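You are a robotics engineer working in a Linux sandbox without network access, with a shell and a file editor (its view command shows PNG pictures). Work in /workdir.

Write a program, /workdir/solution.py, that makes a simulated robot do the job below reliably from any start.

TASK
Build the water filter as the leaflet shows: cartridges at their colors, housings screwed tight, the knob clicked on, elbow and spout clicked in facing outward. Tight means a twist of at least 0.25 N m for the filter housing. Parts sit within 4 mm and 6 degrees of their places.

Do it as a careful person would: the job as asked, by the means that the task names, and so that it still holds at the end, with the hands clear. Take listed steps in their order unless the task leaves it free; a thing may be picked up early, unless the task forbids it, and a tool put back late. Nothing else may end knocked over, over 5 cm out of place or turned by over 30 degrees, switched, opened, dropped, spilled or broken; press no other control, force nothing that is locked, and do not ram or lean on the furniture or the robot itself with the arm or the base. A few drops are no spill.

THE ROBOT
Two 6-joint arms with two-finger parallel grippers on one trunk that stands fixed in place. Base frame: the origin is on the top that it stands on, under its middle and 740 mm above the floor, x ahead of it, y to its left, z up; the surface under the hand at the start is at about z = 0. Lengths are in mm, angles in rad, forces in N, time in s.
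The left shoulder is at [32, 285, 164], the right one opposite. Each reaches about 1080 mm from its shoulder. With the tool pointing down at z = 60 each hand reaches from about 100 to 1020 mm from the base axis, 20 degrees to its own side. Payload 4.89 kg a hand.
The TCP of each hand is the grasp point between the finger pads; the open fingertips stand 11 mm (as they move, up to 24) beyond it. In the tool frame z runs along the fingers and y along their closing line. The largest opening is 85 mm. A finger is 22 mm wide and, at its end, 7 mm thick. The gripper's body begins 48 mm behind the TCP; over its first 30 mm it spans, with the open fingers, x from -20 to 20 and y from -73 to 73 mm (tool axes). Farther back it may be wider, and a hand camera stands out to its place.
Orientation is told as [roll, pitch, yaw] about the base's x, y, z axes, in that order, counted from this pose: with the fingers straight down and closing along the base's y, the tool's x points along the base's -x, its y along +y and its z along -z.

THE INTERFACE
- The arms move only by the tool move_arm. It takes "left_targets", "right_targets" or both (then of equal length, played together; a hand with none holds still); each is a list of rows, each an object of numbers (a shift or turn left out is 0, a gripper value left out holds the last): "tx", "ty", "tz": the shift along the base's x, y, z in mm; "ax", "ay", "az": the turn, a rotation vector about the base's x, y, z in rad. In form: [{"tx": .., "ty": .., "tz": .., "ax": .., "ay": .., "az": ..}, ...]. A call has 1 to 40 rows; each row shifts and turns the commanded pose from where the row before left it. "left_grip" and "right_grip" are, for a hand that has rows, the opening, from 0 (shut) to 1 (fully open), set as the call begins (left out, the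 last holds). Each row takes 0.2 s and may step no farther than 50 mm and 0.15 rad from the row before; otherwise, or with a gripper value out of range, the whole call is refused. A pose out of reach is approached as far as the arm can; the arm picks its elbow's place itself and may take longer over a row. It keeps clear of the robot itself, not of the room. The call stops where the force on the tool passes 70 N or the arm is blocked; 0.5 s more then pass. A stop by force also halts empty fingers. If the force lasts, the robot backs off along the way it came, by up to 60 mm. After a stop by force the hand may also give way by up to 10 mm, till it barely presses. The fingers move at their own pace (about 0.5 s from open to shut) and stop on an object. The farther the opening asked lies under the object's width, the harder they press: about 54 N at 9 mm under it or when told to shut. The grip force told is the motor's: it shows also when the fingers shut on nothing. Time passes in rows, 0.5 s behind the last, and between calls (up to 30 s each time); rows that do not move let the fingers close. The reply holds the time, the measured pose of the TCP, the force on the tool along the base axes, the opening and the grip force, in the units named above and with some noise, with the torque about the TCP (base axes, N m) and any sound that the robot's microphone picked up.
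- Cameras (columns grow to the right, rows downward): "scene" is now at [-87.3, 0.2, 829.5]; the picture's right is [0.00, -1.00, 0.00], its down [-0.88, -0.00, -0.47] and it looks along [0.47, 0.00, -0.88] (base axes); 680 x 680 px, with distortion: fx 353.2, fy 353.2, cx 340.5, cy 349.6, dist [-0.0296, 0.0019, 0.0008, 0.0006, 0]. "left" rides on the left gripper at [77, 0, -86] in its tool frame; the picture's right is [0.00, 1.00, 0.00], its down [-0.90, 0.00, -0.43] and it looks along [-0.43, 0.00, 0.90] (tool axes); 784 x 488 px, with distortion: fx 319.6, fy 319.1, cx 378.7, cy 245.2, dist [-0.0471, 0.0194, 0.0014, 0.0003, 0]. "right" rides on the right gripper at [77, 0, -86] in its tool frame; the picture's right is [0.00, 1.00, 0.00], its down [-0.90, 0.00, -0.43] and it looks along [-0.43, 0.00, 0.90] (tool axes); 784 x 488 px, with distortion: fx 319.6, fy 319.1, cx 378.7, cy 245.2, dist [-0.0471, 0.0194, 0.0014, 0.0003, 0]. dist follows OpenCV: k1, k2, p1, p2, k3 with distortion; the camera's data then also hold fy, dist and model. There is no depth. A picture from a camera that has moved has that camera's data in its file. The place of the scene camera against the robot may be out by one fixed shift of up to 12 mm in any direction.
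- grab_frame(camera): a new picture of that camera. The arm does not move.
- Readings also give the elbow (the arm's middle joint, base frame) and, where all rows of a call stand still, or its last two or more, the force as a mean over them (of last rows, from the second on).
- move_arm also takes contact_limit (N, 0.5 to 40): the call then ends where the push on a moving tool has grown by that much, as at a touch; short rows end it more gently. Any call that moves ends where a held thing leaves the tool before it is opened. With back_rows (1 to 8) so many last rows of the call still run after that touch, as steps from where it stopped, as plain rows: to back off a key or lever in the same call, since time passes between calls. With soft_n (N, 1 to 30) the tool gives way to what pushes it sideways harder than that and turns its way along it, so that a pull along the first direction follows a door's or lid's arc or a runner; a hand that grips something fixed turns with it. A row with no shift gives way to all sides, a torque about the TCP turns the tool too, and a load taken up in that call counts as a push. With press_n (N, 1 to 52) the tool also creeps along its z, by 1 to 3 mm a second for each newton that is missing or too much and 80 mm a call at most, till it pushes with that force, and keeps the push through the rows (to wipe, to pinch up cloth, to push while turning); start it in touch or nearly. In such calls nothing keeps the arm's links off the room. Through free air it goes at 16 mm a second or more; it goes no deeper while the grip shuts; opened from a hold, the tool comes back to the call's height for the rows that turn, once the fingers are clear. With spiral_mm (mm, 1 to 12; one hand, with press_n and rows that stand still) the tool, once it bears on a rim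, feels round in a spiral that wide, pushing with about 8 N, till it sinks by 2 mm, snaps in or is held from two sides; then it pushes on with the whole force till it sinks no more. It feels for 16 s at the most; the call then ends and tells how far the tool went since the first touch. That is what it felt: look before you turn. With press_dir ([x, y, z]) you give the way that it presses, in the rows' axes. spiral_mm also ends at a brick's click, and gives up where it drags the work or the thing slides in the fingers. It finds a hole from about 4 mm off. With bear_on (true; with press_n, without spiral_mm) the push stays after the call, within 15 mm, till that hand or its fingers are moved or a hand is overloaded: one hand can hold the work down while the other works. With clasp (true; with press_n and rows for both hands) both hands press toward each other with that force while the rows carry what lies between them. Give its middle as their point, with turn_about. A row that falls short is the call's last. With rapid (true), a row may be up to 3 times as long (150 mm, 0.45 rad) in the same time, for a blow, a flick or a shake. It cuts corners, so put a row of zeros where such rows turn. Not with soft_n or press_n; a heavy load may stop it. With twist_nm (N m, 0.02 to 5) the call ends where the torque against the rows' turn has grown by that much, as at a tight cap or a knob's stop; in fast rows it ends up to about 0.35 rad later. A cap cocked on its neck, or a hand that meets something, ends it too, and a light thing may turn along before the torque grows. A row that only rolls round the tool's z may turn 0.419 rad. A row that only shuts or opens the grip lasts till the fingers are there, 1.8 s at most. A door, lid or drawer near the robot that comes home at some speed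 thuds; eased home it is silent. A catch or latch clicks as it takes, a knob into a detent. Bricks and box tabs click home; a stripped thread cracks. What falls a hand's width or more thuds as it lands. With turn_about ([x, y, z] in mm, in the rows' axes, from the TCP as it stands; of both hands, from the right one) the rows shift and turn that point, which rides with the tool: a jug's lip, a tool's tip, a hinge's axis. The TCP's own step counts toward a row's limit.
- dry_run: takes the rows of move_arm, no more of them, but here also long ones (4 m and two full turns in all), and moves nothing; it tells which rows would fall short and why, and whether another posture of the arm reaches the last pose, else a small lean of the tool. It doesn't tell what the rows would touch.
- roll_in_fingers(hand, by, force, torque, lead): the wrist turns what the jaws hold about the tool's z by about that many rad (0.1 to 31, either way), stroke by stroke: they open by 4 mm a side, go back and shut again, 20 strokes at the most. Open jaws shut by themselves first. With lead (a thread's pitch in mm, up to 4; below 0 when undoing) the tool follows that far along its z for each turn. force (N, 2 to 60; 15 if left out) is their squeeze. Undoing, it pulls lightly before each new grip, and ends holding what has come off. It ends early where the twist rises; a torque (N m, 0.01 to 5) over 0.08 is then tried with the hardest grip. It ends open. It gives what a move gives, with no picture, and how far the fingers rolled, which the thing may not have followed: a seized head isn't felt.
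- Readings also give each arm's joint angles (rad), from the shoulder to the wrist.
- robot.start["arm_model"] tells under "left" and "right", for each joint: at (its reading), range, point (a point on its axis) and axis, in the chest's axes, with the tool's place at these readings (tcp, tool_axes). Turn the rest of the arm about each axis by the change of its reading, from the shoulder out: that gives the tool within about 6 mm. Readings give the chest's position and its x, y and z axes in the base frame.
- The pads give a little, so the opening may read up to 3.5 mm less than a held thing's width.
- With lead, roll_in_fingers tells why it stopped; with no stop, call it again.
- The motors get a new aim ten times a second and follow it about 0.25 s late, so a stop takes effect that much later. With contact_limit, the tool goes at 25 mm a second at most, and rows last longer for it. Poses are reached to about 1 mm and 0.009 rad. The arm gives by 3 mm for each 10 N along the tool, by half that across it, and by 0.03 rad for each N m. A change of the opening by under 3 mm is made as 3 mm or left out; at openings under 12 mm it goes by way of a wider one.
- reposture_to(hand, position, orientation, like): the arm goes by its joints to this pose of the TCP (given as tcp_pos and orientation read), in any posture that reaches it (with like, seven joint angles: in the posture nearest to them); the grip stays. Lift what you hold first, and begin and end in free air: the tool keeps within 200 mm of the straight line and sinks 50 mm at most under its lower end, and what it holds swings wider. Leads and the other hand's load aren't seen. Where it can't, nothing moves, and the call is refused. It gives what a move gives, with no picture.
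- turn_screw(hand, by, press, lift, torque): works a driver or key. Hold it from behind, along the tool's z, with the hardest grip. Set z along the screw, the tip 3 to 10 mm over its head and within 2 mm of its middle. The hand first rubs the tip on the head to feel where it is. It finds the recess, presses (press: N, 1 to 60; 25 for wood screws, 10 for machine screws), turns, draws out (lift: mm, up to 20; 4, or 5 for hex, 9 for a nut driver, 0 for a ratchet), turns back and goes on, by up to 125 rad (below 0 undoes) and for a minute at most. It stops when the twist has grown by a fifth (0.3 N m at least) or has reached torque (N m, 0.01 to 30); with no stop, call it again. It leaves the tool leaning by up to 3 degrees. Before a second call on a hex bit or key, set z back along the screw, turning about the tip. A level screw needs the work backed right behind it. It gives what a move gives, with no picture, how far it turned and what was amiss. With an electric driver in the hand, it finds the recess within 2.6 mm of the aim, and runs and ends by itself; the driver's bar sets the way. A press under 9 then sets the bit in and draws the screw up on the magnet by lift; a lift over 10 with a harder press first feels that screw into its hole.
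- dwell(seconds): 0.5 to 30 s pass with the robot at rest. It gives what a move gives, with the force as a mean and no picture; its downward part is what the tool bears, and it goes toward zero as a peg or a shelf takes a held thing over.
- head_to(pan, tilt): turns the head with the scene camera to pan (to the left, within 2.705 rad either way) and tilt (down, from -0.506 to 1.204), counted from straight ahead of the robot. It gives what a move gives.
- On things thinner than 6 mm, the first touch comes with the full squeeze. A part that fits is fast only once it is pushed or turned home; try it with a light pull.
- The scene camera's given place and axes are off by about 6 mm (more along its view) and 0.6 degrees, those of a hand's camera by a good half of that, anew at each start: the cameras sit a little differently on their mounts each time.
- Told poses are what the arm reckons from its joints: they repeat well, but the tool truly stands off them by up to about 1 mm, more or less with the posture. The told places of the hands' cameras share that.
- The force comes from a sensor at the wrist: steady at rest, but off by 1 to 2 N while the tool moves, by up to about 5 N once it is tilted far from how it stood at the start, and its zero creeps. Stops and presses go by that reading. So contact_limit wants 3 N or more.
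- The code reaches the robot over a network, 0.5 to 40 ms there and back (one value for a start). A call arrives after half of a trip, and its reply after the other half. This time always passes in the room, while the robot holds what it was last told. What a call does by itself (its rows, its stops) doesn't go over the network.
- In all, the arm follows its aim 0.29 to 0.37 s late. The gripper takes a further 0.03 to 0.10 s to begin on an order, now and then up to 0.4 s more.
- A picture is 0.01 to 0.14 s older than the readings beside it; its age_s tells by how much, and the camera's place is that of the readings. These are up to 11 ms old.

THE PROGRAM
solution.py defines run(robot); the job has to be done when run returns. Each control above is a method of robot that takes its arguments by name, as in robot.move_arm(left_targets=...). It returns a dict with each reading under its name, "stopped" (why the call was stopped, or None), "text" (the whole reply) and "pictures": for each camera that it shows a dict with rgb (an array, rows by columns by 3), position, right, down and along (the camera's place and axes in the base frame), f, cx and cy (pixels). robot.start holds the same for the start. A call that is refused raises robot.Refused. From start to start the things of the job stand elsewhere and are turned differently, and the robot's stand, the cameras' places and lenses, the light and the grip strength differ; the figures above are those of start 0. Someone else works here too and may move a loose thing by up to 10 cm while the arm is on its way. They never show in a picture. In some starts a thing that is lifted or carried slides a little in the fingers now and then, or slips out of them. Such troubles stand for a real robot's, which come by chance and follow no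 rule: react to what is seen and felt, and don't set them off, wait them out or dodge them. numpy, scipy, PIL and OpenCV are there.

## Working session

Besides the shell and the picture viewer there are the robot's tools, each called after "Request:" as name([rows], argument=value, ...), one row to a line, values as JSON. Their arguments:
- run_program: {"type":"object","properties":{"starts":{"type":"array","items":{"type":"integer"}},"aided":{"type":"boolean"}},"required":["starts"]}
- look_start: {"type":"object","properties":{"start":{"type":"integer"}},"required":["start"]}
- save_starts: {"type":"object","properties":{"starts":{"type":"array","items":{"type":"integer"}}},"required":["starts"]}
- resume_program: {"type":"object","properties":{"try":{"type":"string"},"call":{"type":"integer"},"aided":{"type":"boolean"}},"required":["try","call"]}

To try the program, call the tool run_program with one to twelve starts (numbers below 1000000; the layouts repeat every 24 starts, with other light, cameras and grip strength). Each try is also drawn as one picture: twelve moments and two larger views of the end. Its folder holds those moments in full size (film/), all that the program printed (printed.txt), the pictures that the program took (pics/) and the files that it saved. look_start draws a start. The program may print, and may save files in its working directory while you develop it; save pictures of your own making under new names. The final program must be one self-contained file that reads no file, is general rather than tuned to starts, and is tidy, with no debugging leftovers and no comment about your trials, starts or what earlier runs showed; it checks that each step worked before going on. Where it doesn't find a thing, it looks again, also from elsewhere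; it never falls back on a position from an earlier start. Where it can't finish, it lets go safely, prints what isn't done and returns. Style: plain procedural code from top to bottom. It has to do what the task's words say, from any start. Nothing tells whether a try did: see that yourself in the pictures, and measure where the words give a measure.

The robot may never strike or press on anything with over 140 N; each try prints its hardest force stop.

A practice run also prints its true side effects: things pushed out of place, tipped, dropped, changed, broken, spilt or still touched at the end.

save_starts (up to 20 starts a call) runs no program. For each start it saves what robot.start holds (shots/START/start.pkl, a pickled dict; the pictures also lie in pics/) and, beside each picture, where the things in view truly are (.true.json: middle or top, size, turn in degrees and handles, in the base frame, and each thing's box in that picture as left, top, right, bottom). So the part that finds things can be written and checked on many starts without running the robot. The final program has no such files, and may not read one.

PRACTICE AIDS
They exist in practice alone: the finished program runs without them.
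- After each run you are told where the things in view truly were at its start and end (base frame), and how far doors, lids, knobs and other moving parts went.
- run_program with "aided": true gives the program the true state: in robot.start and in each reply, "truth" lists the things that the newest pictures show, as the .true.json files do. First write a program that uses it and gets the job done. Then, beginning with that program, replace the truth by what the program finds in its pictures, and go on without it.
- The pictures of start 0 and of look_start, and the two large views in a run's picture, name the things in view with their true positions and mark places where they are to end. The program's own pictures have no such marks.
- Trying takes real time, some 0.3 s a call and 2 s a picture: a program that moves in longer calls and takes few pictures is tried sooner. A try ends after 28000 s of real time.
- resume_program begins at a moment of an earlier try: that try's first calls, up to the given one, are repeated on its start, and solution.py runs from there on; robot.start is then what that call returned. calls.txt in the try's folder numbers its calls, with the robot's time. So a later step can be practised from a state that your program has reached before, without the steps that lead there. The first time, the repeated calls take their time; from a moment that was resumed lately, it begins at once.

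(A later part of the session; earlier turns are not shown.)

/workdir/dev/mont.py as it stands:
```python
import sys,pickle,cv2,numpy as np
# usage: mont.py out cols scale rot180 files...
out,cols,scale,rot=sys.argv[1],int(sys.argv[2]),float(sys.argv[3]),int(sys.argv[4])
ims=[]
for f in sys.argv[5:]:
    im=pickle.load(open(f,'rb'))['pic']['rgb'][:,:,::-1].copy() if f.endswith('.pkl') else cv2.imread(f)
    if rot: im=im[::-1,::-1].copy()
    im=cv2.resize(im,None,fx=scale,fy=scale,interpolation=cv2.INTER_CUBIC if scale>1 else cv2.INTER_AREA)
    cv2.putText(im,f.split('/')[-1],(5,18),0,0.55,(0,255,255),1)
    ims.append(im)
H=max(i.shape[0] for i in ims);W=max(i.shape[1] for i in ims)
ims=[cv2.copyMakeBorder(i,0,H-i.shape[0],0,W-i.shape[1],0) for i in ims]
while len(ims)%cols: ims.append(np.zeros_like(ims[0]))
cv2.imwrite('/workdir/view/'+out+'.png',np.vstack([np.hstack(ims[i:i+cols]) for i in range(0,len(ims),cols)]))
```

Request:
run_program(starts=[0,21], aided=true)

```text
start 0: the program ran to its end; ended at 69 s after 32 calls; force stops 0; side effects: none; picture: runs/033_start0/film.png
truly, at the start (base frame, mm): water filter base middle [177.0, -10.0, 33.0], turned 89.0 degrees; seal ring middle [281.0, -266.0, 15.0], turned -80.0 degrees; white filter cartridge middle [358.0, 122.0, 45.0], turned 51.0 degrees; seal ring middle [296.0, -349.0, 15.0], turned -80.0 degrees; black filter cartridge middle [404.0, 474.0, 45.0], turned -133.0 degrees; seal ring middle [311.0, -432.0, 15.0], turned -80.0 degrees; green filter cartridge middle [172.0, 278.0, 45.0], turned 60.0 degrees; filter housing middle [364.0, 258.0, 28.0], turned 39.0 degrees; filter housing middle [272.0, 393.0, 28.0], turned 173.0 degrees; filter housing middle [604.0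, 307.0, 28.0], turned -35.0 degrees; inlet elbow middle [432.0, -217.0, 9.0], turned -32.0 degrees; flow knob middle [354.0, -124.0, 11.0], turned -126.0 degrees; filter spout middle [533.0, -439.0, 10.0], turned -20.0 degrees; water filter leaflet middle [594.0, 10.0, 133.0], turned -87.0 degrees; spout holder middle [457.0, -389.0, 11.0], turned -79.0 degrees
truly, at the end (base frame, mm): water filter base middle [177.0, -10.0, 33.0], turned 89.0 degrees; seal ring middle [281.0, -266.0, 15.0], turned -80.0 degrees; white filter cartridge middle [358.0, 122.0, 45.0], turned 51.0 degrees; seal ring middle [296.0, -349.0, 15.0], turned -80.0 degrees; black filter cartridge middle [404.0, 474.0, 45.0], turned -133.0 degrees; seal ring middle [311.0, -432.0, 15.0], turned -80.0 degrees; green filter cartridge middle [172.0, 278.0, 45.0], turned 60.0 degrees; filter housing middle [364.0, 258.0, 28.0], turned 39.0 degrees; filter housing middle [272.0, 393.0, 28.0], turned 173.0 degrees; filter housing middle [604.0, 307.0, 28.0], turned -35.0 degrees; inlet elbow middle [432.0, -217.0, 9.0], turned -32.0 degrees; flow knob middle [354.0, -124.0, 11.0], turned -126.0 degrees; filter spout middle [533.0, -439.0, 10.0], turned -20.0 degrees
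margin 10 t 69.1

start 21: the program ran to its end; ended at 66 s after 32 calls; force stops 0; side effects: none; picture: runs/033_start21/film.png
truly, at the start (base frame, mm): water filter base middle [287.0, -140.0, 33.0], turned -13.0 degrees; seal ring middle [244.0, -311.0, 15.0], turned -92.0 degrees; white filter cartridge middle [212.0, 85.0, 45.0], turned -28.0 degrees; seal ring middle [241.0, -395.0, 15.0], turned -92.0 degrees; black filter cartridge middle [254.0, 398.0, 45.0], turned 167.0 degrees; seal ring middle [238.0, -479.0, 15.0], turned -92.0 degrees; green filter cartridge middle [120.0, 179.0, 45.0], turned -76.0 degrees; filter housing middle [369.0, 64.0, 28.0], turned -92.0 degrees; filter housing middle [274.0, 249.0, 28.0], turned 82.0 degrees; filter housing middle [412.0, 212.0, 28.0], turned 20.0 degrees; inlet elbow middle [428.0, -294.0, 9.0], turned 72.0 degrees; flow knob middle [306.0, -276.0, 11.0], turned 88.0 degrees; filter spout middle [444.0, -447.0, 10.0], turned -16.0 degrees; water filter leaflet middle [643.0, -104.0, 133.0], turned -88.0 degrees; spout holder middle [483.0, -433.0, 11.0], turned -71.0 degrees; seal rest middle [241.0, -395.0, 6.0], turned -92.0 degrees
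truly, at the end (base frame, mm): water filter base middle [287.0, -140.0, 33.0], turned -13.0 degrees; seal ring middle [244.0, -311.0, 15.0], turned -92.0 degrees; white filter cartridge middle [212.0, 85.0, 45.0], turned -28.0 degrees; seal ring middle [241.0, -395.0, 15.0], turned -92.0 degrees; black filter cartridge middle [254.0, 398.0, 45.0], turned 167.0 degrees; seal ring middle [238.0, -479.0, 15.0], turned -92.0 degrees; green filter cartridge middle [120.0, 179.0, 45.0], turned -76.0 degrees; filter housing middle [369.0, 64.0, 28.0], turned -92.0 degrees; filter housing middle [274.0, 249.0, 28.0], turned 82.0 degrees; filter housing middle [412.0, 212.0, 28.0], turned 20.0 degrees; inlet elbow middle [428.0, -294.0, 9.0], turned 72.0 degrees; flow knob middle [306.0, -276.0, 11.0], turned 88.0 degrees; filter spout middle [444.0, -447.0, 10.0], turned -16.0 degrees; seal rest middle [241.0, -395.0, 6.0], turned -92.0 degrees; water filter leaflet middle [643.0, -104.0, 133.0], turned -88.0 degrees; spout holder middle [483.0, -433.0, 11.0], turned -71.0 degrees
margin 10 t 66.1
```

```bash
cd /workdir; cat runs/033_start*/printed.txt
```

```text
margin 10 t 69.1
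margin 10 t 66.1
```

```bash
cd /workdir && ls runs/033_start21/pics/*.png | tail -15 | tr '\n' ' '; python3 dev/mont.py a 4 0.5 0 $(ls runs/033_start21/pics/*.png | tail -15); python3 -c "
import pickle
d=pickle.load(open('runs/033_start21/data.pkl','rb'))
for x in d: print(x['tag'],x['camera'],x['read'].get(x['camera']+'_tcp_pos'),x['before'].get(x['camera']+'_tcp_pos'),x['read'].get(x['camera']+'_orientation'),len(x['truth']))
print(d[1]['read'].keys()); print(d[1]['truth'][0])
"
```

```text
runs/033_start21/pics/004_scene.png runs/033_start21/pics/007_right.png runs/033_start21/pics/009_right.png runs/033_start21/pics/012_right.png runs/033_start21/pics/014_right.png runs/033_start21/pics/017_right.png runs/033_start21/pics/019_right.png runs/033_start21/pics/022_right.png runs/033_start21/pics/026_left.png runs/033_start21/pics/029_left.png runs/033_start21/pics/031_left.png runs/033_start21/pics/034_left.png runs/033_start21/pics/036_left.png runs/033_start21/pics/039_left.png runs/033_start21/pics/041_left.png scene scene None None None 13
survey right None [280.0, -449.7, 222.6] None 15
survey right None [499.8, -419.5, 229.9] None 16
survey right None [419.5, -170.2, 229.7] None 16
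cal right None [286.9, -140.2, 204.8] None 16
cal right None [287.1, -140.2, 290.2] None 16
cal right None [287.5, -140.0, 204.6] None 16
cal right None [287.2, -140.2, 290.1] None 16
survey left None [239.8, 352.7, 222.5] None 13
survey left None [500.1, 420.1, 229.5] None 13
survey left None [419.5, 169.7, 229.8] None 14
cal left None [286.5, -139.7, 204.7] None 16
cal left None [286.9, -140.4, 289.5] None 16
cal left None [286.9, -140.2, 205.0] None 16
cal left None [286.7, -140.3, 290.0] None 16
dict_keys(['stopped', 'taken'])
{'name': 'water filter base', 'centre': [287.0, -140.0, 33.0], 'size': [370.0, 104.0, 65.0], 'yaw': -13.0, 'tilt': 0, 'foot_top_z': [0.0, 65.0]}
```

View /workdir/view/a.png

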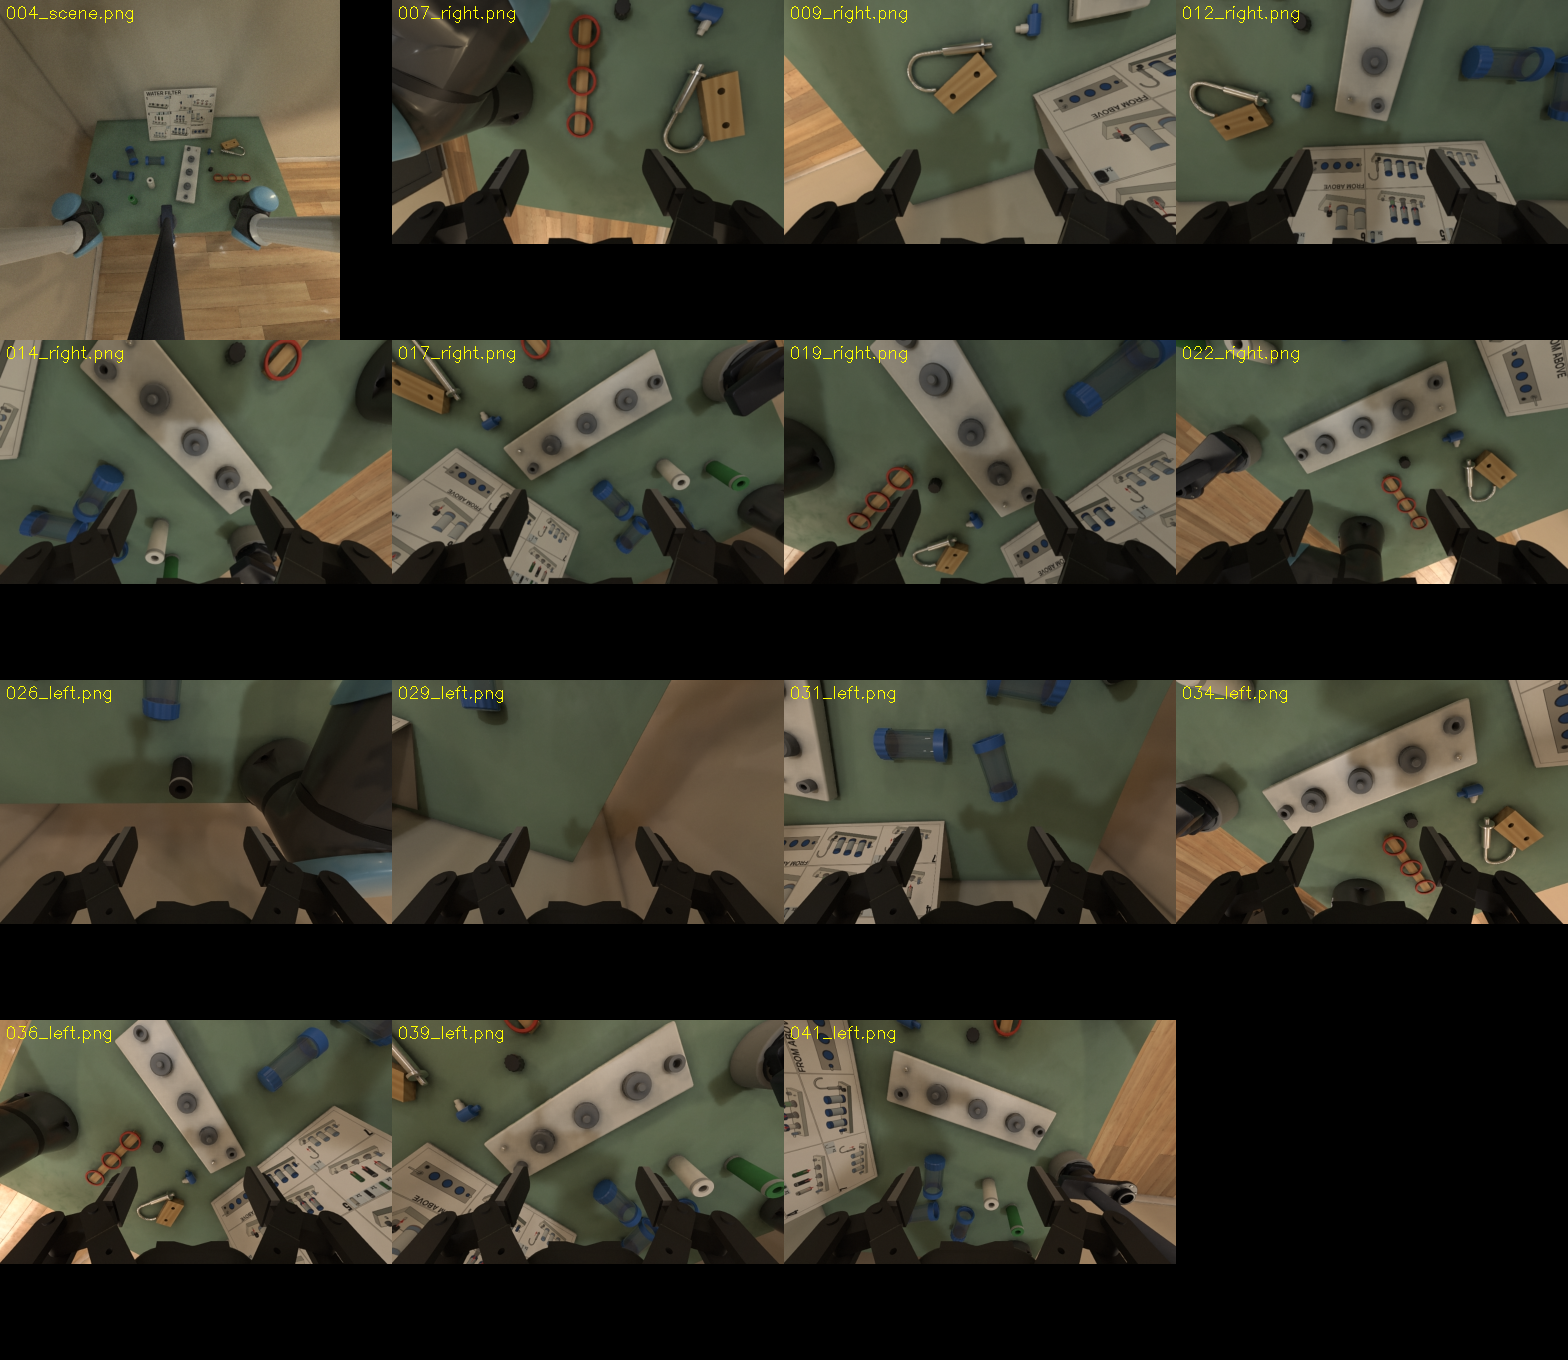

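Request:
run_program(starts=[1,2,3,4,5,6,7,8,9,10,11,12], aided=true)

```text
start 1: the program ran to its end; ended at 64 s after 32 calls; force stops 0; side effects: none; picture: runs/034_start1/film.png
truly, at the start (base frame, mm): water filter base middle [225.0, -66.0, 33.0], turned -51.0 degrees; seal ring middle [380.0, -346.0, 15.0], turned -103.0 degrees; white filter cartridge middle [252.0, 150.0, 45.0], turned 98.0 degrees; seal ring middle [361.0, -429.0, 15.0], turned -103.0 degrees; black filter cartridge middle [272.0, 388.0, 45.0], turned 56.0 degrees; seal ring middle [342.0, -511.0, 15.0], turned -103.0 degrees; green filter cartridge middle [180.0, 257.0, 45.0], turned 106.0 degrees; filter housing middle [348.0, 190.0, 28.0], turned 34.0 degrees; filter housing middle [265.0, 307.0, 57.0], turned -88.0 degrees; filter housing middle [475.0, 203.0, 28.0], turned 163.0 degrees; inlet elbow middle [521.0, -333.0, 9.0], turned -36.0 degrees; flow knob middle [421.0, -146.0, 11.0], turned -156.0 degrees; filter spout middle [509.0, -489.0, 10.0], turned 28.0 degrees; water filter leaflet middle [616.0, -99.0, 133.0], turned -88.0 degrees; spout holder middle [488.0, -405.0, 11.0], turned -59.0 degrees; seal rest middle [361.0, -429.0, 6.0], turned -103.0 degrees
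truly, at the end (base frame, mm): water filter base middle [225.0, -66.0, 33.0], turned -51.0 degrees; seal ring middle [380.0, -346.0, 15.0], turned -103.0 degrees; white filter cartridge middle [252.0, 150.0, 45.0], turned 98.0 degrees; seal ring middle [361.0, -429.0, 15.0], turned -103.0 degrees; black filter cartridge middle [272.0, 388.0, 45.0], turned 56.0 degrees; seal ring middle [342.0, -511.0, 15.0], turned -103.0 degrees; green filter cartridge middle [180.0, 257.0, 45.0], turned 106.0 degrees; filter housing middle [348.0, 190.0, 28.0], turned 34.0 degrees; filter housing middle [265.0, 307.0, 57.0], turned -88.0 degrees; filter housing middle [475.0, 203.0, 28.0], turned 163.0 degrees; inlet elbow middle [521.0, -333.0, 9.0], turned -36.0 degrees; flow knob middle [421.0, -146.0, 11.0], turned -156.0 degrees; filter spout middle [509.0, -489.0, 10.0], turned 28.0 degrees; water filter leaflet middle [616.0, -99.0, 133.0], turned -88.0 degrees
margin 10 t 64.2

start 2: the program ran to its end; ended at 72 s after 32 calls; force stops 0; side effects: none; picture: runs/034_start2/film.png
truly, at the start (base frame, mm): water filter base middle [316.0, 82.0, 33.0], turned -48.0 degrees; seal ring middle [178.0, -195.0, 15.0], turned -67.0 degrees; seal ring middle [211.0, -273.0, 15.0], turned -67.0 degrees; seal ring middle [244.0, -350.0, 15.0], turned -67.0 degrees; green filter cartridge middle [297.0, 487.0, 45.0], turned 95.0 degrees; filter housing middle [344.0, 357.0, 57.0], turned -63.0 degrees; filter housing middle [476.0, 509.0, 28.0], turned 177.0 degrees; filter housing middle [479.0, 339.0, 28.0], turned -11.0 degrees; inlet elbow middle [430.0, -142.0, 9.0], turned 87.0 degrees; flow knob middle [341.0, -228.0, 11.0], turned 8.0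 degrees; filter spout middle [432.0, -405.0, 10.0], turned -46.0 degrees; spout holder middle [447.0, -245.0, 11.0], turned -90.0 degrees; water filter leaflet middle [627.0, 50.0, 133.0], turned -94.0 degrees
truly, at the end (base frame, mm): water filter base middle [316.0, 82.0, 33.0], turned -48.0 degrees; seal ring middle [178.0, -195.0, 15.0], turned -67.0 degrees; white filter cartridge middle [180.0, 347.0, 45.0], turned -129.0 degrees; seal ring middle [211.0, -273.0, 15.0], turned -67.0 degrees; black filter cartridge middle [215.0, 460.0, 45.0], turned 104.0 degrees; seal ring middle [244.0, -350.0, 15.0], turned -67.0 degrees; green filter cartridge middle [297.0, 487.0, 45.0], turned 95.0 degrees; filter housing middle [344.0, 357.0, 57.0], turned -63.0 degrees; filter housing middle [476.0, 509.0, 28.0], turned 177.0 degrees; filter housing middle [479.0, 339.0, 28.0], turned -11.0 degrees; inlet elbow middle [430.0, -142.0, 9.0], turned 87.0 degrees; flow knob middle [341.0, -228.0, 11.0], turned 8.0 degrees; filter spout middle [432.0, -405.0, 10.0], turned -46.0 degrees; water filter leaflet middle [627.0, 50.0, 133.0], turned -94.0 degrees; spout holder middle [447.0, -245.0, 11.0], turned -90.0 degrees
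margin 10 t 72.1

start 3: the program ran to its end; ended at 65 s after 32 calls; force stops 0; side effects: none; picture: runs/034_start3/film.png
truly, at the start (base frame, mm): water filter base middle [310.0, -39.0, 33.0], turned -13.0 degrees; seal ring middle [255.0, -232.0, 15.0], turned -109.0 degrees; white filter cartridge middle [350.0, 123.0, 45.0], turned 75.0 degrees; seal ring middle [227.0, -312.0, 15.0], turned -109.0 degrees; black filter cartridge middle [192.0, 443.0, 45.0], turned -20.0 degrees; green filter cartridge middle [249.0, 273.0, 45.0], turned 140.0 degrees; filter housing middle [446.0, 92.0, 28.0], turned -64.0 degrees; filter housing middle [488.0, 393.0, 28.0], turned 79.0 degrees; filter housing middle [374.0, 264.0, 28.0], turned -54.0 degrees; inlet elbow middle [391.0, -194.0, 9.0], turned 168.0 degrees; flow knob middle [330.0, -304.0, 11.0], turned -8.0 degrees; filter spout middle [396.0, -334.0, 10.0], turned 4.0 degrees; water filter leaflet middle [627.0, -35.0, 133.0], turned -89.0 degrees; spout holder middle [432.0, -288.0, 11.0], turned -70.0 degrees
truly, at the end (base frame, mm): water filter base middle [310.0, -39.0, 33.0], turned -13.0 degrees; seal ring middle [255.0, -232.0, 15.0], turned -109.0 degrees; white filter cartridge middle [350.0, 123.0, 45.0], turned 75.0 degrees; seal ring middle [227.0, -312.0, 15.0], turned -109.0 degrees; black filter cartridge middle [192.0, 443.0, 45.0], turned -20.0 degrees; seal ring middle [199.0, -391.0, 15.0], turned -109.0 degrees; green filter cartridge middle [249.0, 273.0, 45.0], turned 140.0 degrees; filter housing middle [446.0, 92.0, 28.0], turned -64.0 degrees; filter housing middle [488.0, 393.0, 28.0], turned 79.0 degrees; filter housing middle [374.0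, 264.0, 28.0], turned -54.0 degrees; inlet elbow middle [391.0, -194.0, 9.0], turned 168.0 degrees; flow knob middle [330.0, -304.0, 11.0], turned -8.0 degrees; filter spout middle [396.0, -334.0, 10.0], turned 4.0 degrees; water filter leaflet middle [627.0, -35.0, 133.0], turned -89.0 degrees; spout holder middle [432.0, -288.0, 11.0], turned -70.0 degrees; seal rest middle [227.0, -312.0, 6.0], turned -109.0 degrees
margin 10 t 65.3

start 4: the program ran to its end; ended at 67 s after 32 calls; force stops 0; side effects: none; picture: runs/034_start4/film.png
truly, at the start (base frame, mm): water filter base middle [318.0, -22.0, 33.0], turned 46.0 degrees; seal ring middle [190.0, -253.0, 15.0], turned -87.0 degrees; white filter cartridge middle [150.0, 189.0, 45.0], turned -122.0 degrees; seal ring middle [194.0, -337.0, 15.0], turned -87.0 degrees; black filter cartridge middle [207.0, 352.0, 45.0], turned 124.0 degrees; green filter cartridge middle [185.0, 259.0, 45.0], turned 57.0 degrees; filter housing middle [418.0, 239.0, 28.0], turned 116.0 degrees; filter housing middle [387.0, 423.0, 28.0], turned 45.0 degrees; filter housing middle [562.0, 332.0, 28.0], turned 36.0 degrees; inlet elbow middle [342.0, -250.0, 9.0], turned 54.0 degrees; flow knob middle [310.0, -345.0, 11.0], turned -13.0 degrees; filter spout middle [585.0, -439.0, 10.0], turned 87.0 degrees; water filter leaflet middle [635.0, -31.0, 133.0], turned -92.0 degrees; spout holder middle [447.0, -345.0, 11.0], turned -90.0 degrees
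truly, at the end (base frame, mm): water filter base middle [318.0, -22.0, 33.0], turned 46.0 degrees; seal ring middle [190.0, -253.0, 15.0], turned -87.0 degrees; white filter cartridge middle [150.0, 189.0, 45.0], turned -122.0 degrees; seal ring middle [194.0, -337.0, 15.0], turned -87.0 degrees; black filter cartridge middle [207.0, 352.0, 45.0], turned 124.0 degrees; seal ring middle [198.0, -421.0, 15.0], turned -87.0 degrees; green filter cartridge middle [185.0, 259.0, 45.0], turned 57.0 degrees; filter housing middle [418.0, 239.0, 28.0], turned 116.0 degrees; filter housing middle [387.0, 423.0, 28.0], turned 45.0 degrees; filter housing middle [562.0, 332.0, 28.0], turned 36.0 degrees; inlet elbow middle [342.0, -250.0, 9.0], turned 54.0 degrees; flow knob middle [310.0, -345.0, 11.0], turned -13.0 degrees; filter spout middle [585.0, -439.0, 10.0], turned 87.0 degrees; water filter leaflet middle [635.0, -31.0, 133.0], turned -92.0 degrees; seal rest middle [194.0, -337.0, 6.0], turned -87.0 degrees; spout holder middle [447.0, -345.0, 11.0], turned -90.0 degrees
margin 10 t 67.4

start 5: the program ran to its end; ended at 70 s after 32 calls; force stops 0; side effects: none; picture: runs/034_start5/film.png
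truly, at the start (base frame, mm): water filter base middle [230.0, 174.0, 33.0], turned -15.0 degrees; seal ring middle [154.0, -95.0, 15.0], turned -62.0 degrees; seal ring middle [194.0, -169.0, 15.0], turned -62.0 degrees; black filter cartridge middle [248.0, 626.0, 45.0], turned -155.0 degrees; seal ring middle [233.0, -244.0, 15.0], turned -62.0 degrees; green filter cartridge middle [263.0, 506.0, 45.0], turned -148.0 degrees; filter housing middle [360.0, 338.0, 57.0], turned -63.0 degrees; filter housing middle [471.0, 468.0, 28.0], turned -5.0 degrees; filter housing middle [512.0, 375.0, 28.0], turned -1.0 degrees; inlet elbow middle [425.0, -94.0, 9.0], turned -91.0 degrees; flow knob middle [294.0, -102.0, 11.0], turned -180.0 degrees; filter spout middle [598.0, -242.0, 10.0], turned 48.0 degrees; water filter leaflet middle [636.0, 103.0, 133.0], turned -89.0 degrees; spout holder middle [447.0, -245.0, 11.0], turned -90.0 degrees; seal rest middle [194.0, -169.0, 6.0], turned -62.0 degrees
truly, at the end (base frame, mm): water filter base middle [230.0, 174.0, 33.0], turned -15.0 degrees; seal ring middle [154.0, -95.0, 15.0], turned -62.0 degrees; white filter cartridge middle [190.0, 339.0, 45.0], turned 64.0 degrees; seal ring middle [194.0, -169.0, 15.0], turned -62.0 degrees; black filter cartridge middle [248.0, 626.0, 45.0], turned -155.0 degrees; seal ring middle [233.0, -244.0, 15.0], turned -62.0 degrees; green filter cartridge middle [263.0, 506.0, 45.0], turned -148.0 degrees; filter housing middle [360.0, 338.0, 57.0], turned -63.0 degrees; filter housing middle [471.0, 468.0, 28.0], turned -5.0 degrees; filter housing middle [512.0, 375.0, 28.0], turned -1.0 degrees; inlet elbow middle [425.0, -94.0, 9.0], turned -91.0 degrees; flow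 knob middle [294.0, -102.0, 11.0], turned -180.0 degrees; filter spout middle [598.0, -242.0, 10.0], turned 48.0 degrees; seal rest middle [194.0, -169.0, 6.0], turned -62.0 degrees
margin 10 t 70.1

start 6: the program ran to its end; ended at 63 s after 32 calls; force stops 0; side effects: none; picture: runs/034_start6/film.png
truly, at the start (base frame, mm): water filter base middle [253.0, -201.0, 33.0], turned -14.0 degrees; seal ring middle [285.0, -377.0, 15.0], turned -92.0 degrees; white filter cartridge middle [212.0, 80.0, 45.0], turned -36.0 degrees; seal ring middle [281.0, -461.0, 15.0], turned -92.0 degrees; black filter cartridge middle [137.0, 150.0, 45.0], turned -10.0 degrees; seal ring middle [278.0, -545.0, 15.0], turned -92.0 degrees; green filter cartridge middle [264.0, 217.0, 45.0], turned -151.0 degrees; filter housing middle [335.0, 36.0, 28.0], turned 43.0 degrees; filter housing middle [372.0, 158.0, 28.0], turned -173.0 degrees; filter housing middle [521.0, 144.0, 28.0], turned -18.0 degrees; inlet elbow middle [642.0, -412.0, 9.0], turned 114.0 degrees; flow knob middle [358.0, -414.0, 11.0], turned -63.0 degrees; filter spout middle [444.0, -587.0, 10.0], turned -132.0 degrees; spout holder middle [447.0, -445.0, 11.0], turned -90.0 degrees; water filter leaflet middle [587.0, -130.0, 133.0], turned -90.0 degrees; seal rest middle [281.0, -461.0, 6.0], turned -92.0 degrees
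truly, at the end (base frame, mm): water filter base middle [253.0, -201.0, 33.0], turned -14.0 degrees; seal ring middle [285.0, -377.0, 15.0], turned -92.0 degrees; white filter cartridge middle [212.0, 80.0, 45.0], turned -36.0 degrees; seal ring middle [281.0, -461.0, 15.0], turned -92.0 degrees; black filter cartridge middle [137.0, 150.0, 45.0], turned -10.0 degrees; seal ring middle [278.0, -545.0, 15.0], turned -92.0 degrees; green filter cartridge middle [264.0, 217.0, 45.0], turned -151.0 degrees; filter housing middle [335.0, 36.0, 28.0], turned 43.0 degrees; filter housing middle [372.0, 158.0, 28.0], turned -173.0 degrees; filter housing middle [521.0, 144.0, 28.0], turned -18.0 degrees; flow knob middle [358.0, -414.0, 11.0], turned -63.0 degrees; filter spout middle [444.0, -587.0, 10.0], turned -132.0 degrees; seal rest middle [281.0, -461.0, 6.0], turned -92.0 degrees; water filter leaflet middle [587.0, -130.0, 133.0], turned -90.0 degrees; spout holder middle [447.0, -445.0, 11.0], turned -90.0 degrees
margin 10 t 63.2

start 7: the program ran to its end; ended at 66 s after 32 calls; force stops 0; side effects: none; picture: runs/034_start7/film.png
truly, at the start (base frame, mm): water filter base middle [313.0, -71.0, 33.0], turned 4.0 degrees; seal ring middle [275.0, -350.0, 15.0], turned -96.0 degrees; white filter cartridge middle [177.0, 60.0, 45.0], turned -118.0 degrees; black filter cartridge middle [119.0, 194.0, 45.0], turned -172.0 degrees; green filter cartridge middle [237.0, 213.0, 45.0], turned 14.0 degrees; filter housing middle [320.0, 113.0, 28.0], turned 34.0 degrees; filter housing middle [357.0, 242.0, 28.0], turned -133.0 degrees; filter housing middle [452.0, 95.0, 28.0], turned -70.0 degrees; inlet elbow middle [551.0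, -365.0, 9.0], turned 62.0 degrees; flow knob middle [453.0, -268.0, 11.0], turned -66.0 degrees; filter spout middle [603.0, -487.0, 10.0], turned -26.0 degrees; water filter leaflet middle [634.0, -91.0, 133.0], turned -89.0 degrees; spout holder middle [447.0, -445.0, 11.0], turned -90.0 degrees
truly, at the end (base frame, mm): water filter base middle [313.0, -71.0, 33.0], turned 4.0 degrees; seal ring middle [275.0, -350.0, 15.0], turned -96.0 degrees; white filter cartridge middle [177.0, 60.0, 45.0], turned -118.0 degrees; seal ring middle [266.0, -434.0, 15.0], turned -96.0 degrees; black filter cartridge middle [119.0, 194.0, 45.0], turned -172.0 degrees; seal ring middle [257.0, -518.0, 15.0], turned -96.0 degrees; green filter cartridge middle [237.0, 213.0, 45.0], turned 14.0 degrees; filter housing middle [320.0, 113.0, 28.0], turned 34.0 degrees; filter housing middle [357.0, 242.0, 28.0], turned -133.0 degrees; filter housing middle [452.0, 95.0, 28.0], turned -70.0 degrees; inlet elbow middle [551.0, -365.0, 9.0], turned 62.0 degrees; flow knob middle [453.0, -268.0, 11.0], turned -66.0 degrees; filter spout middle [603.0, -487.0, 10.0], turned -26.0 degrees; water filter leaflet middle [634.0, -91.0, 133.0], turned -89.0 degrees
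margin 10 t 65.5

start 8: the program ran to its end; ended at 65 s after 32 calls; force stops 0; side effects: none; picture: runs/034_start8/film.png
truly, at the start (base frame, mm): water filter base middle [276.0, -30.0, 33.0], turned -141.0 degrees; white filter cartridge middle [215.0, 268.0, 45.0], turned -78.0 degrees; black filter cartridge middle [200.0, 422.0, 45.0], turned 157.0 degrees; green filter cartridge middle [315.0, 337.0, 45.0], turned 85.0 degrees; filter housing middle [434.0, 244.0, 28.0], turned -130.0 degrees; filter housing middle [479.0, 379.0, 28.0], turned 122.0 degrees; filter housing middle [548.0, 264.0, 28.0], turned -64.0 degrees; inlet elbow middle [454.0, -238.0, 9.0], turned -15.0 degrees; flow knob middle [332.0, -258.0, 11.0], turned -162.0 degrees; filter spout middle [582.0, -399.0, 10.0], turned -58.0 degrees; water filter leaflet middle [621.0, -23.0, 133.0], turned -91.0 degrees; spout holder middle [447.0, -345.0, 11.0], turned -90.0 degrees
truly, at the end (base frame, mm): water filter base middle [276.0, -30.0, 33.0], turned -141.0 degrees; seal ring middle [155.0, -292.0, 15.0], turned -64.0 degrees; white filter cartridge middle [215.0, 268.0, 45.0], turned -78.0 degrees; seal ring middle [192.0, -368.0, 15.0], turned -64.0 degrees; black filter cartridge middle [200.0, 422.0, 45.0], turned 157.0 degrees; seal ring middle [229.0, -444.0, 15.0], turned -64.0 degrees; green filter cartridge middle [315.0, 337.0, 45.0], turned 85.0 degrees; filter housing middle [434.0, 244.0, 28.0], turned -130.0 degrees; filter housing middle [479.0, 379.0, 28.0], turned 122.0 degrees; filter housing middle [548.0, 264.0, 28.0], turned -64.0 degrees; inlet elbow middle [454.0, -238.0, 9.0], turned -15.0 degrees; flow knob middle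 [332.0, -258.0, 11.0], turned -162.0 degrees; filter spout middle [582.0, -399.0, 10.0], turned -58.0 degrees; water filter leaflet middle [621.0, -23.0, 133.0], turned -91.0 degrees; seal rest middle [192.0, -368.0, 6.0], turned -64.0 degrees
margin 10 t 65.2

start 9: the program ran to its end; ended at 66 s after 32 calls; force stops 0; side effects: none; picture: runs/034_start9/film.png
truly, at the start (base frame, mm): water filter base middle [307.0, 6.0, 33.0], turned -27.0 degrees; seal ring middle [269.0, -214.0, 15.0], turned -107.0 degrees; white filter cartridge middle [351.0, 250.0, 45.0], turned 30.0 degrees; seal ring middle [245.0, -295.0, 15.0], turned -107.0 degrees; black filter cartridge middle [332.0, 447.0, 45.0], turned 112.0 degrees; seal ring middle [221.0, -376.0, 15.0], turned -107.0 degrees; green filter cartridge middle [250.0, 423.0, 45.0], turned -23.0 degrees; filter housing middle [455.0, 218.0, 28.0], turned 165.0 degrees; filter housing middle [346.0, 375.0, 57.0], turned -87.0 degrees; filter housing middle [468.0, 374.0, 28.0], turned -30.0 degrees; inlet elbow middle [500.0, -320.0, 9.0], turned 35.0 degrees; flow knob middle [396.0, -181.0, 11.0], turned 65.0 degrees; filter spout middle [402.0, -453.0, 10.0], turned -77.0 degrees; water filter leaflet middle [610.0, -52.0, 133.0], turned -89.0 degrees; spout holder middle [386.0, -356.0, 11.0], turned -76.0 degrees
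truly, at the end (base frame, mm): water filter base middle [307.0, 6.0, 33.0], turned -27.0 degrees; seal ring middle [269.0, -214.0, 15.0], turned -107.0 degrees; white filter cartridge middle [351.0, 250.0, 45.0], turned 30.0 degrees; seal ring middle [245.0, -295.0, 15.0], turned -107.0 degrees; black filter cartridge middle [332.0, 447.0, 45.0], turned 112.0 degrees; seal ring middle [221.0, -376.0, 15.0], turned -107.0 degrees; green filter cartridge middle [250.0, 423.0, 45.0], turned -23.0 degrees; filter housing middle [455.0, 218.0, 28.0], turned 165.0 degrees; filter housing middle [346.0, 375.0, 57.0], turned -87.0 degrees; filter housing middle [468.0, 374.0, 28.0], turned -30.0 degrees; inlet elbow middle [500.0, -320.0, 9.0], turned 35.0 degrees; flow knob middle [396.0, -181.0, 11.0], turned 65.0 degrees; filter spout middle [402.0, -453.0, 10.0], turned -77.0 degrees; water filter leaflet middle [610.0, -52.0, 133.0], turned -89.0 degrees; seal rest middle [245.0, -295.0, 6.0], turned -107.0 degrees
margin 10 t 65.9

start 10: the program ran to its end; ended at 70 s after 32 calls; force stops 0; side effects: none; picture: runs/034_start10/film.png
truly, at the start (base frame, mm): water filter base middle [252.0, 68.0, 33.0], turned -122.0 degrees; seal ring middle [205.0, -182.0, 15.0], turned -97.0 degrees; white filter cartridge middle [184.0, 335.0, 45.0], turned -46.0 degrees; seal ring middle [195.0, -266.0, 15.0], turned -97.0 degrees; black filter cartridge middle [341.0, 522.0, 45.0], turned -4.0 degrees; seal ring middle [186.0, -349.0, 15.0], turned -97.0 degrees; green filter cartridge middle [312.0, 350.0, 45.0], turned -176.0 degrees; filter housing middle [407.0, 367.0, 57.0], turned -89.0 degrees; filter housing middle [371.0, 444.0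, 57.0], turned -89.0 degrees; filter housing middle [500.0, 414.0, 28.0], turned -77.0 degrees; inlet elbow middle [470.0, -265.0, 9.0], turned 74.0 degrees; flow knob middle [477.0, -35.0, 11.0], turned -90.0 degrees; filter spout middle [382.0, -247.0, 10.0], turned -178.0 degrees; water filter leaflet middle [641.0, 90.0, 133.0], turned -90.0 degrees; spout holder middle [353.0, -278.0, 11.0], turned -99.0 degrees
truly, at the end (base frame, mm): water filter base middle [252.0, 68.0, 33.0], turned -122.0 degrees; seal ring middle [205.0, -182.0, 15.0], turned -97.0 degrees; white filter cartridge middle [184.0, 335.0, 45.0], turned -46.0 degrees; seal ring middle [195.0, -266.0, 15.0], turned -97.0 degrees; black filter cartridge middle [341.0, 522.0, 45.0], turned -4.0 degrees; seal ring middle [186.0, -349.0, 15.0], turned -97.0 degrees; green filter cartridge middle [312.0, 350.0, 45.0], turned -176.0 degrees; filter housing middle [407.0, 367.0, 57.0], turned -89.0 degrees; filter housing middle [371.0, 444.0, 57.0], turned -89.0 degrees; filter housing middle [500.0, 414.0, 28.0], turned -77.0 degrees; inlet elbow middle [470.0, -265.0, 9.0], turned 74.0 degrees; flow knob middle [477.0, -35.0, 11.0], turned -90.0 degrees; filter spout middle [382.0, -247.0, 10.0], turned -178.0 degrees; water filter leaflet middle [641.0, 90.0, 133.0], turned -90.0 degrees; seal rest middle [195.0, -266.0, 6.0], turned -97.0 degrees
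margin 10 t 70.3

start 11: the program ran to its end; ended at 71 s after 32 calls; force stops 0; side effects: none; picture: runs/034_start11/film.png
truly, at the start (base frame, mm): water filter base middle [301.0, 101.0, 33.0], turned -67.0 degrees; seal ring middle [297.0, -143.0, 15.0], turned -99.0 degrees; white filter cartridge middle [237.0, 377.0, 45.0], turned -11.0 degrees; seal ring middle [283.0, -226.0, 15.0], turned -99.0 degrees; seal ring middle [270.0, -309.0, 15.0], turned -99.0 degrees; filter housing middle [389.0, 362.0, 57.0], turned -81.0 degrees; filter housing middle [384.0, 495.0, 57.0], turned -115.0 degrees; filter housing middle [498.0, 438.0, 28.0], turned -94.0 degrees; inlet elbow middle [393.0, -358.0, 9.0], turned 59.0 degrees; flow knob middle [383.0, -242.0, 11.0], turned 80.0 degrees; filter spout middle [424.0, -399.0, 10.0], turned 39.0 degrees; water filter leaflet middle [571.0, 69.0, 133.0], turned -93.0 degrees; spout holder middle [447.0, -245.0, 11.0], turned -90.0 degrees; seal rest middle [283.0, -226.0, 6.0], turned -99.0 degrees
truly, at the end (base frame, mm): water filter base middle [301.0, 101.0, 33.0], turned -67.0 degrees; seal ring middle [297.0, -143.0, 15.0], turned -99.0 degrees; white filter cartridge middle [237.0, 377.0, 45.0], turned -11.0 degrees; seal ring middle [283.0, -226.0, 15.0], turned -99.0 degrees; black filter cartridge middle [191.0, 462.0, 45.0], turned 89.0 degrees; seal ring middle [270.0, -309.0, 15.0], turned -99.0 degrees; green filter cartridge middle [265.0, 458.0, 45.0], turned -58.0 degrees; filter housing middle [389.0, 362.0, 57.0], turned -81.0 degrees; filter housing middle [384.0, 495.0, 57.0], turned -115.0 degrees; filter housing middle [498.0, 438.0, 28.0], turned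 -94.0 degrees; inlet elbow middle [393.0, -358.0, 9.0], turned 59.0 degrees; flow knob middle [383.0, -242.0, 11.0], turned 80.0 degrees; filter spout middle [424.0, -399.0, 10.0], turned 39.0 degrees; water filter leaflet middle [571.0, 69.0, 133.0], turned -93.0 degrees; seal rest middle [283.0, -226.0, 6.0], turned -99.0 degrees
margin 10 t 71.0

start 12: the program ran to its end; ended at 72 s after 32 calls; force stops 0; side effects: none; picture: runs/034_start12/film.png
truly, at the start (base frame, mm): water filter base middle [280.0, 139.0, 33.0], turned 35.0 degrees; seal ring middle [207.0, -160.0, 15.0], turned -127.0 degrees; seal ring middle [156.0, -227.0, 15.0], turned -127.0 degrees; seal ring middle [104.0, -294.0, 15.0], turned -127.0 degrees; green filter cartridge middle [297.0, 440.0, 45.0], turned -167.0 degrees; filter housing middle [319.0, 359.0, 28.0], turned -11.0 degrees; filter housing middle [371.0, 466.0, 57.0], turned -80.0 degrees; filter housing middle [435.0, 364.0, 28.0], turned 96.0 degrees; inlet elbow middle [642.0, -122.0, 9.0], turned -78.0 degrees; flow knob middle [442.0, -129.0, 11.0], turned 71.0 degrees; filter spout middle [454.0, -334.0, 10.0], turned 74.0 degrees; water filter leaflet middle [614.0, 134.0, 133.0], turned -81.0 degrees; spout holder middle [466.0, -248.0, 11.0], turned -104.0 degrees
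truly, at the end (base frame, mm): water filter base middle [280.0, 139.0, 33.0], turned 35.0 degrees; seal ring middle [207.0, -160.0, 15.0], turned -127.0 degrees; white filter cartridge middle [191.0, 372.0, 45.0], turned -95.0 degrees; seal ring middle [156.0, -227.0, 15.0], turned -127.0 degrees; black filter cartridge middle [222.0, 507.0, 45.0], turned 170.0 degrees; seal ring middle [104.0, -294.0, 15.0], turned -127.0 degrees; green filter cartridge middle [297.0, 440.0, 45.0], turned -167.0 degrees; filter housing middle [319.0, 359.0, 28.0], turned -11.0 degrees; filter housing middle [371.0, 466.0, 57.0], turned -80.0 degrees; filter housing middle [435.0, 364.0, 28.0], turned 96.0 degrees; inlet elbow middle [642.0, -122.0, 9.0], turned -78.0 degrees; flow knob middle [442.0, -129.0, 11.0], turned 71.0 degrees; filter spout middle [454.0, -334.0, 10.0], turned 74.0 degrees; water filter leaflet middle [614.0, 134.0, 133.0], turned -81.0 degrees
margin 10 t 72.4
```

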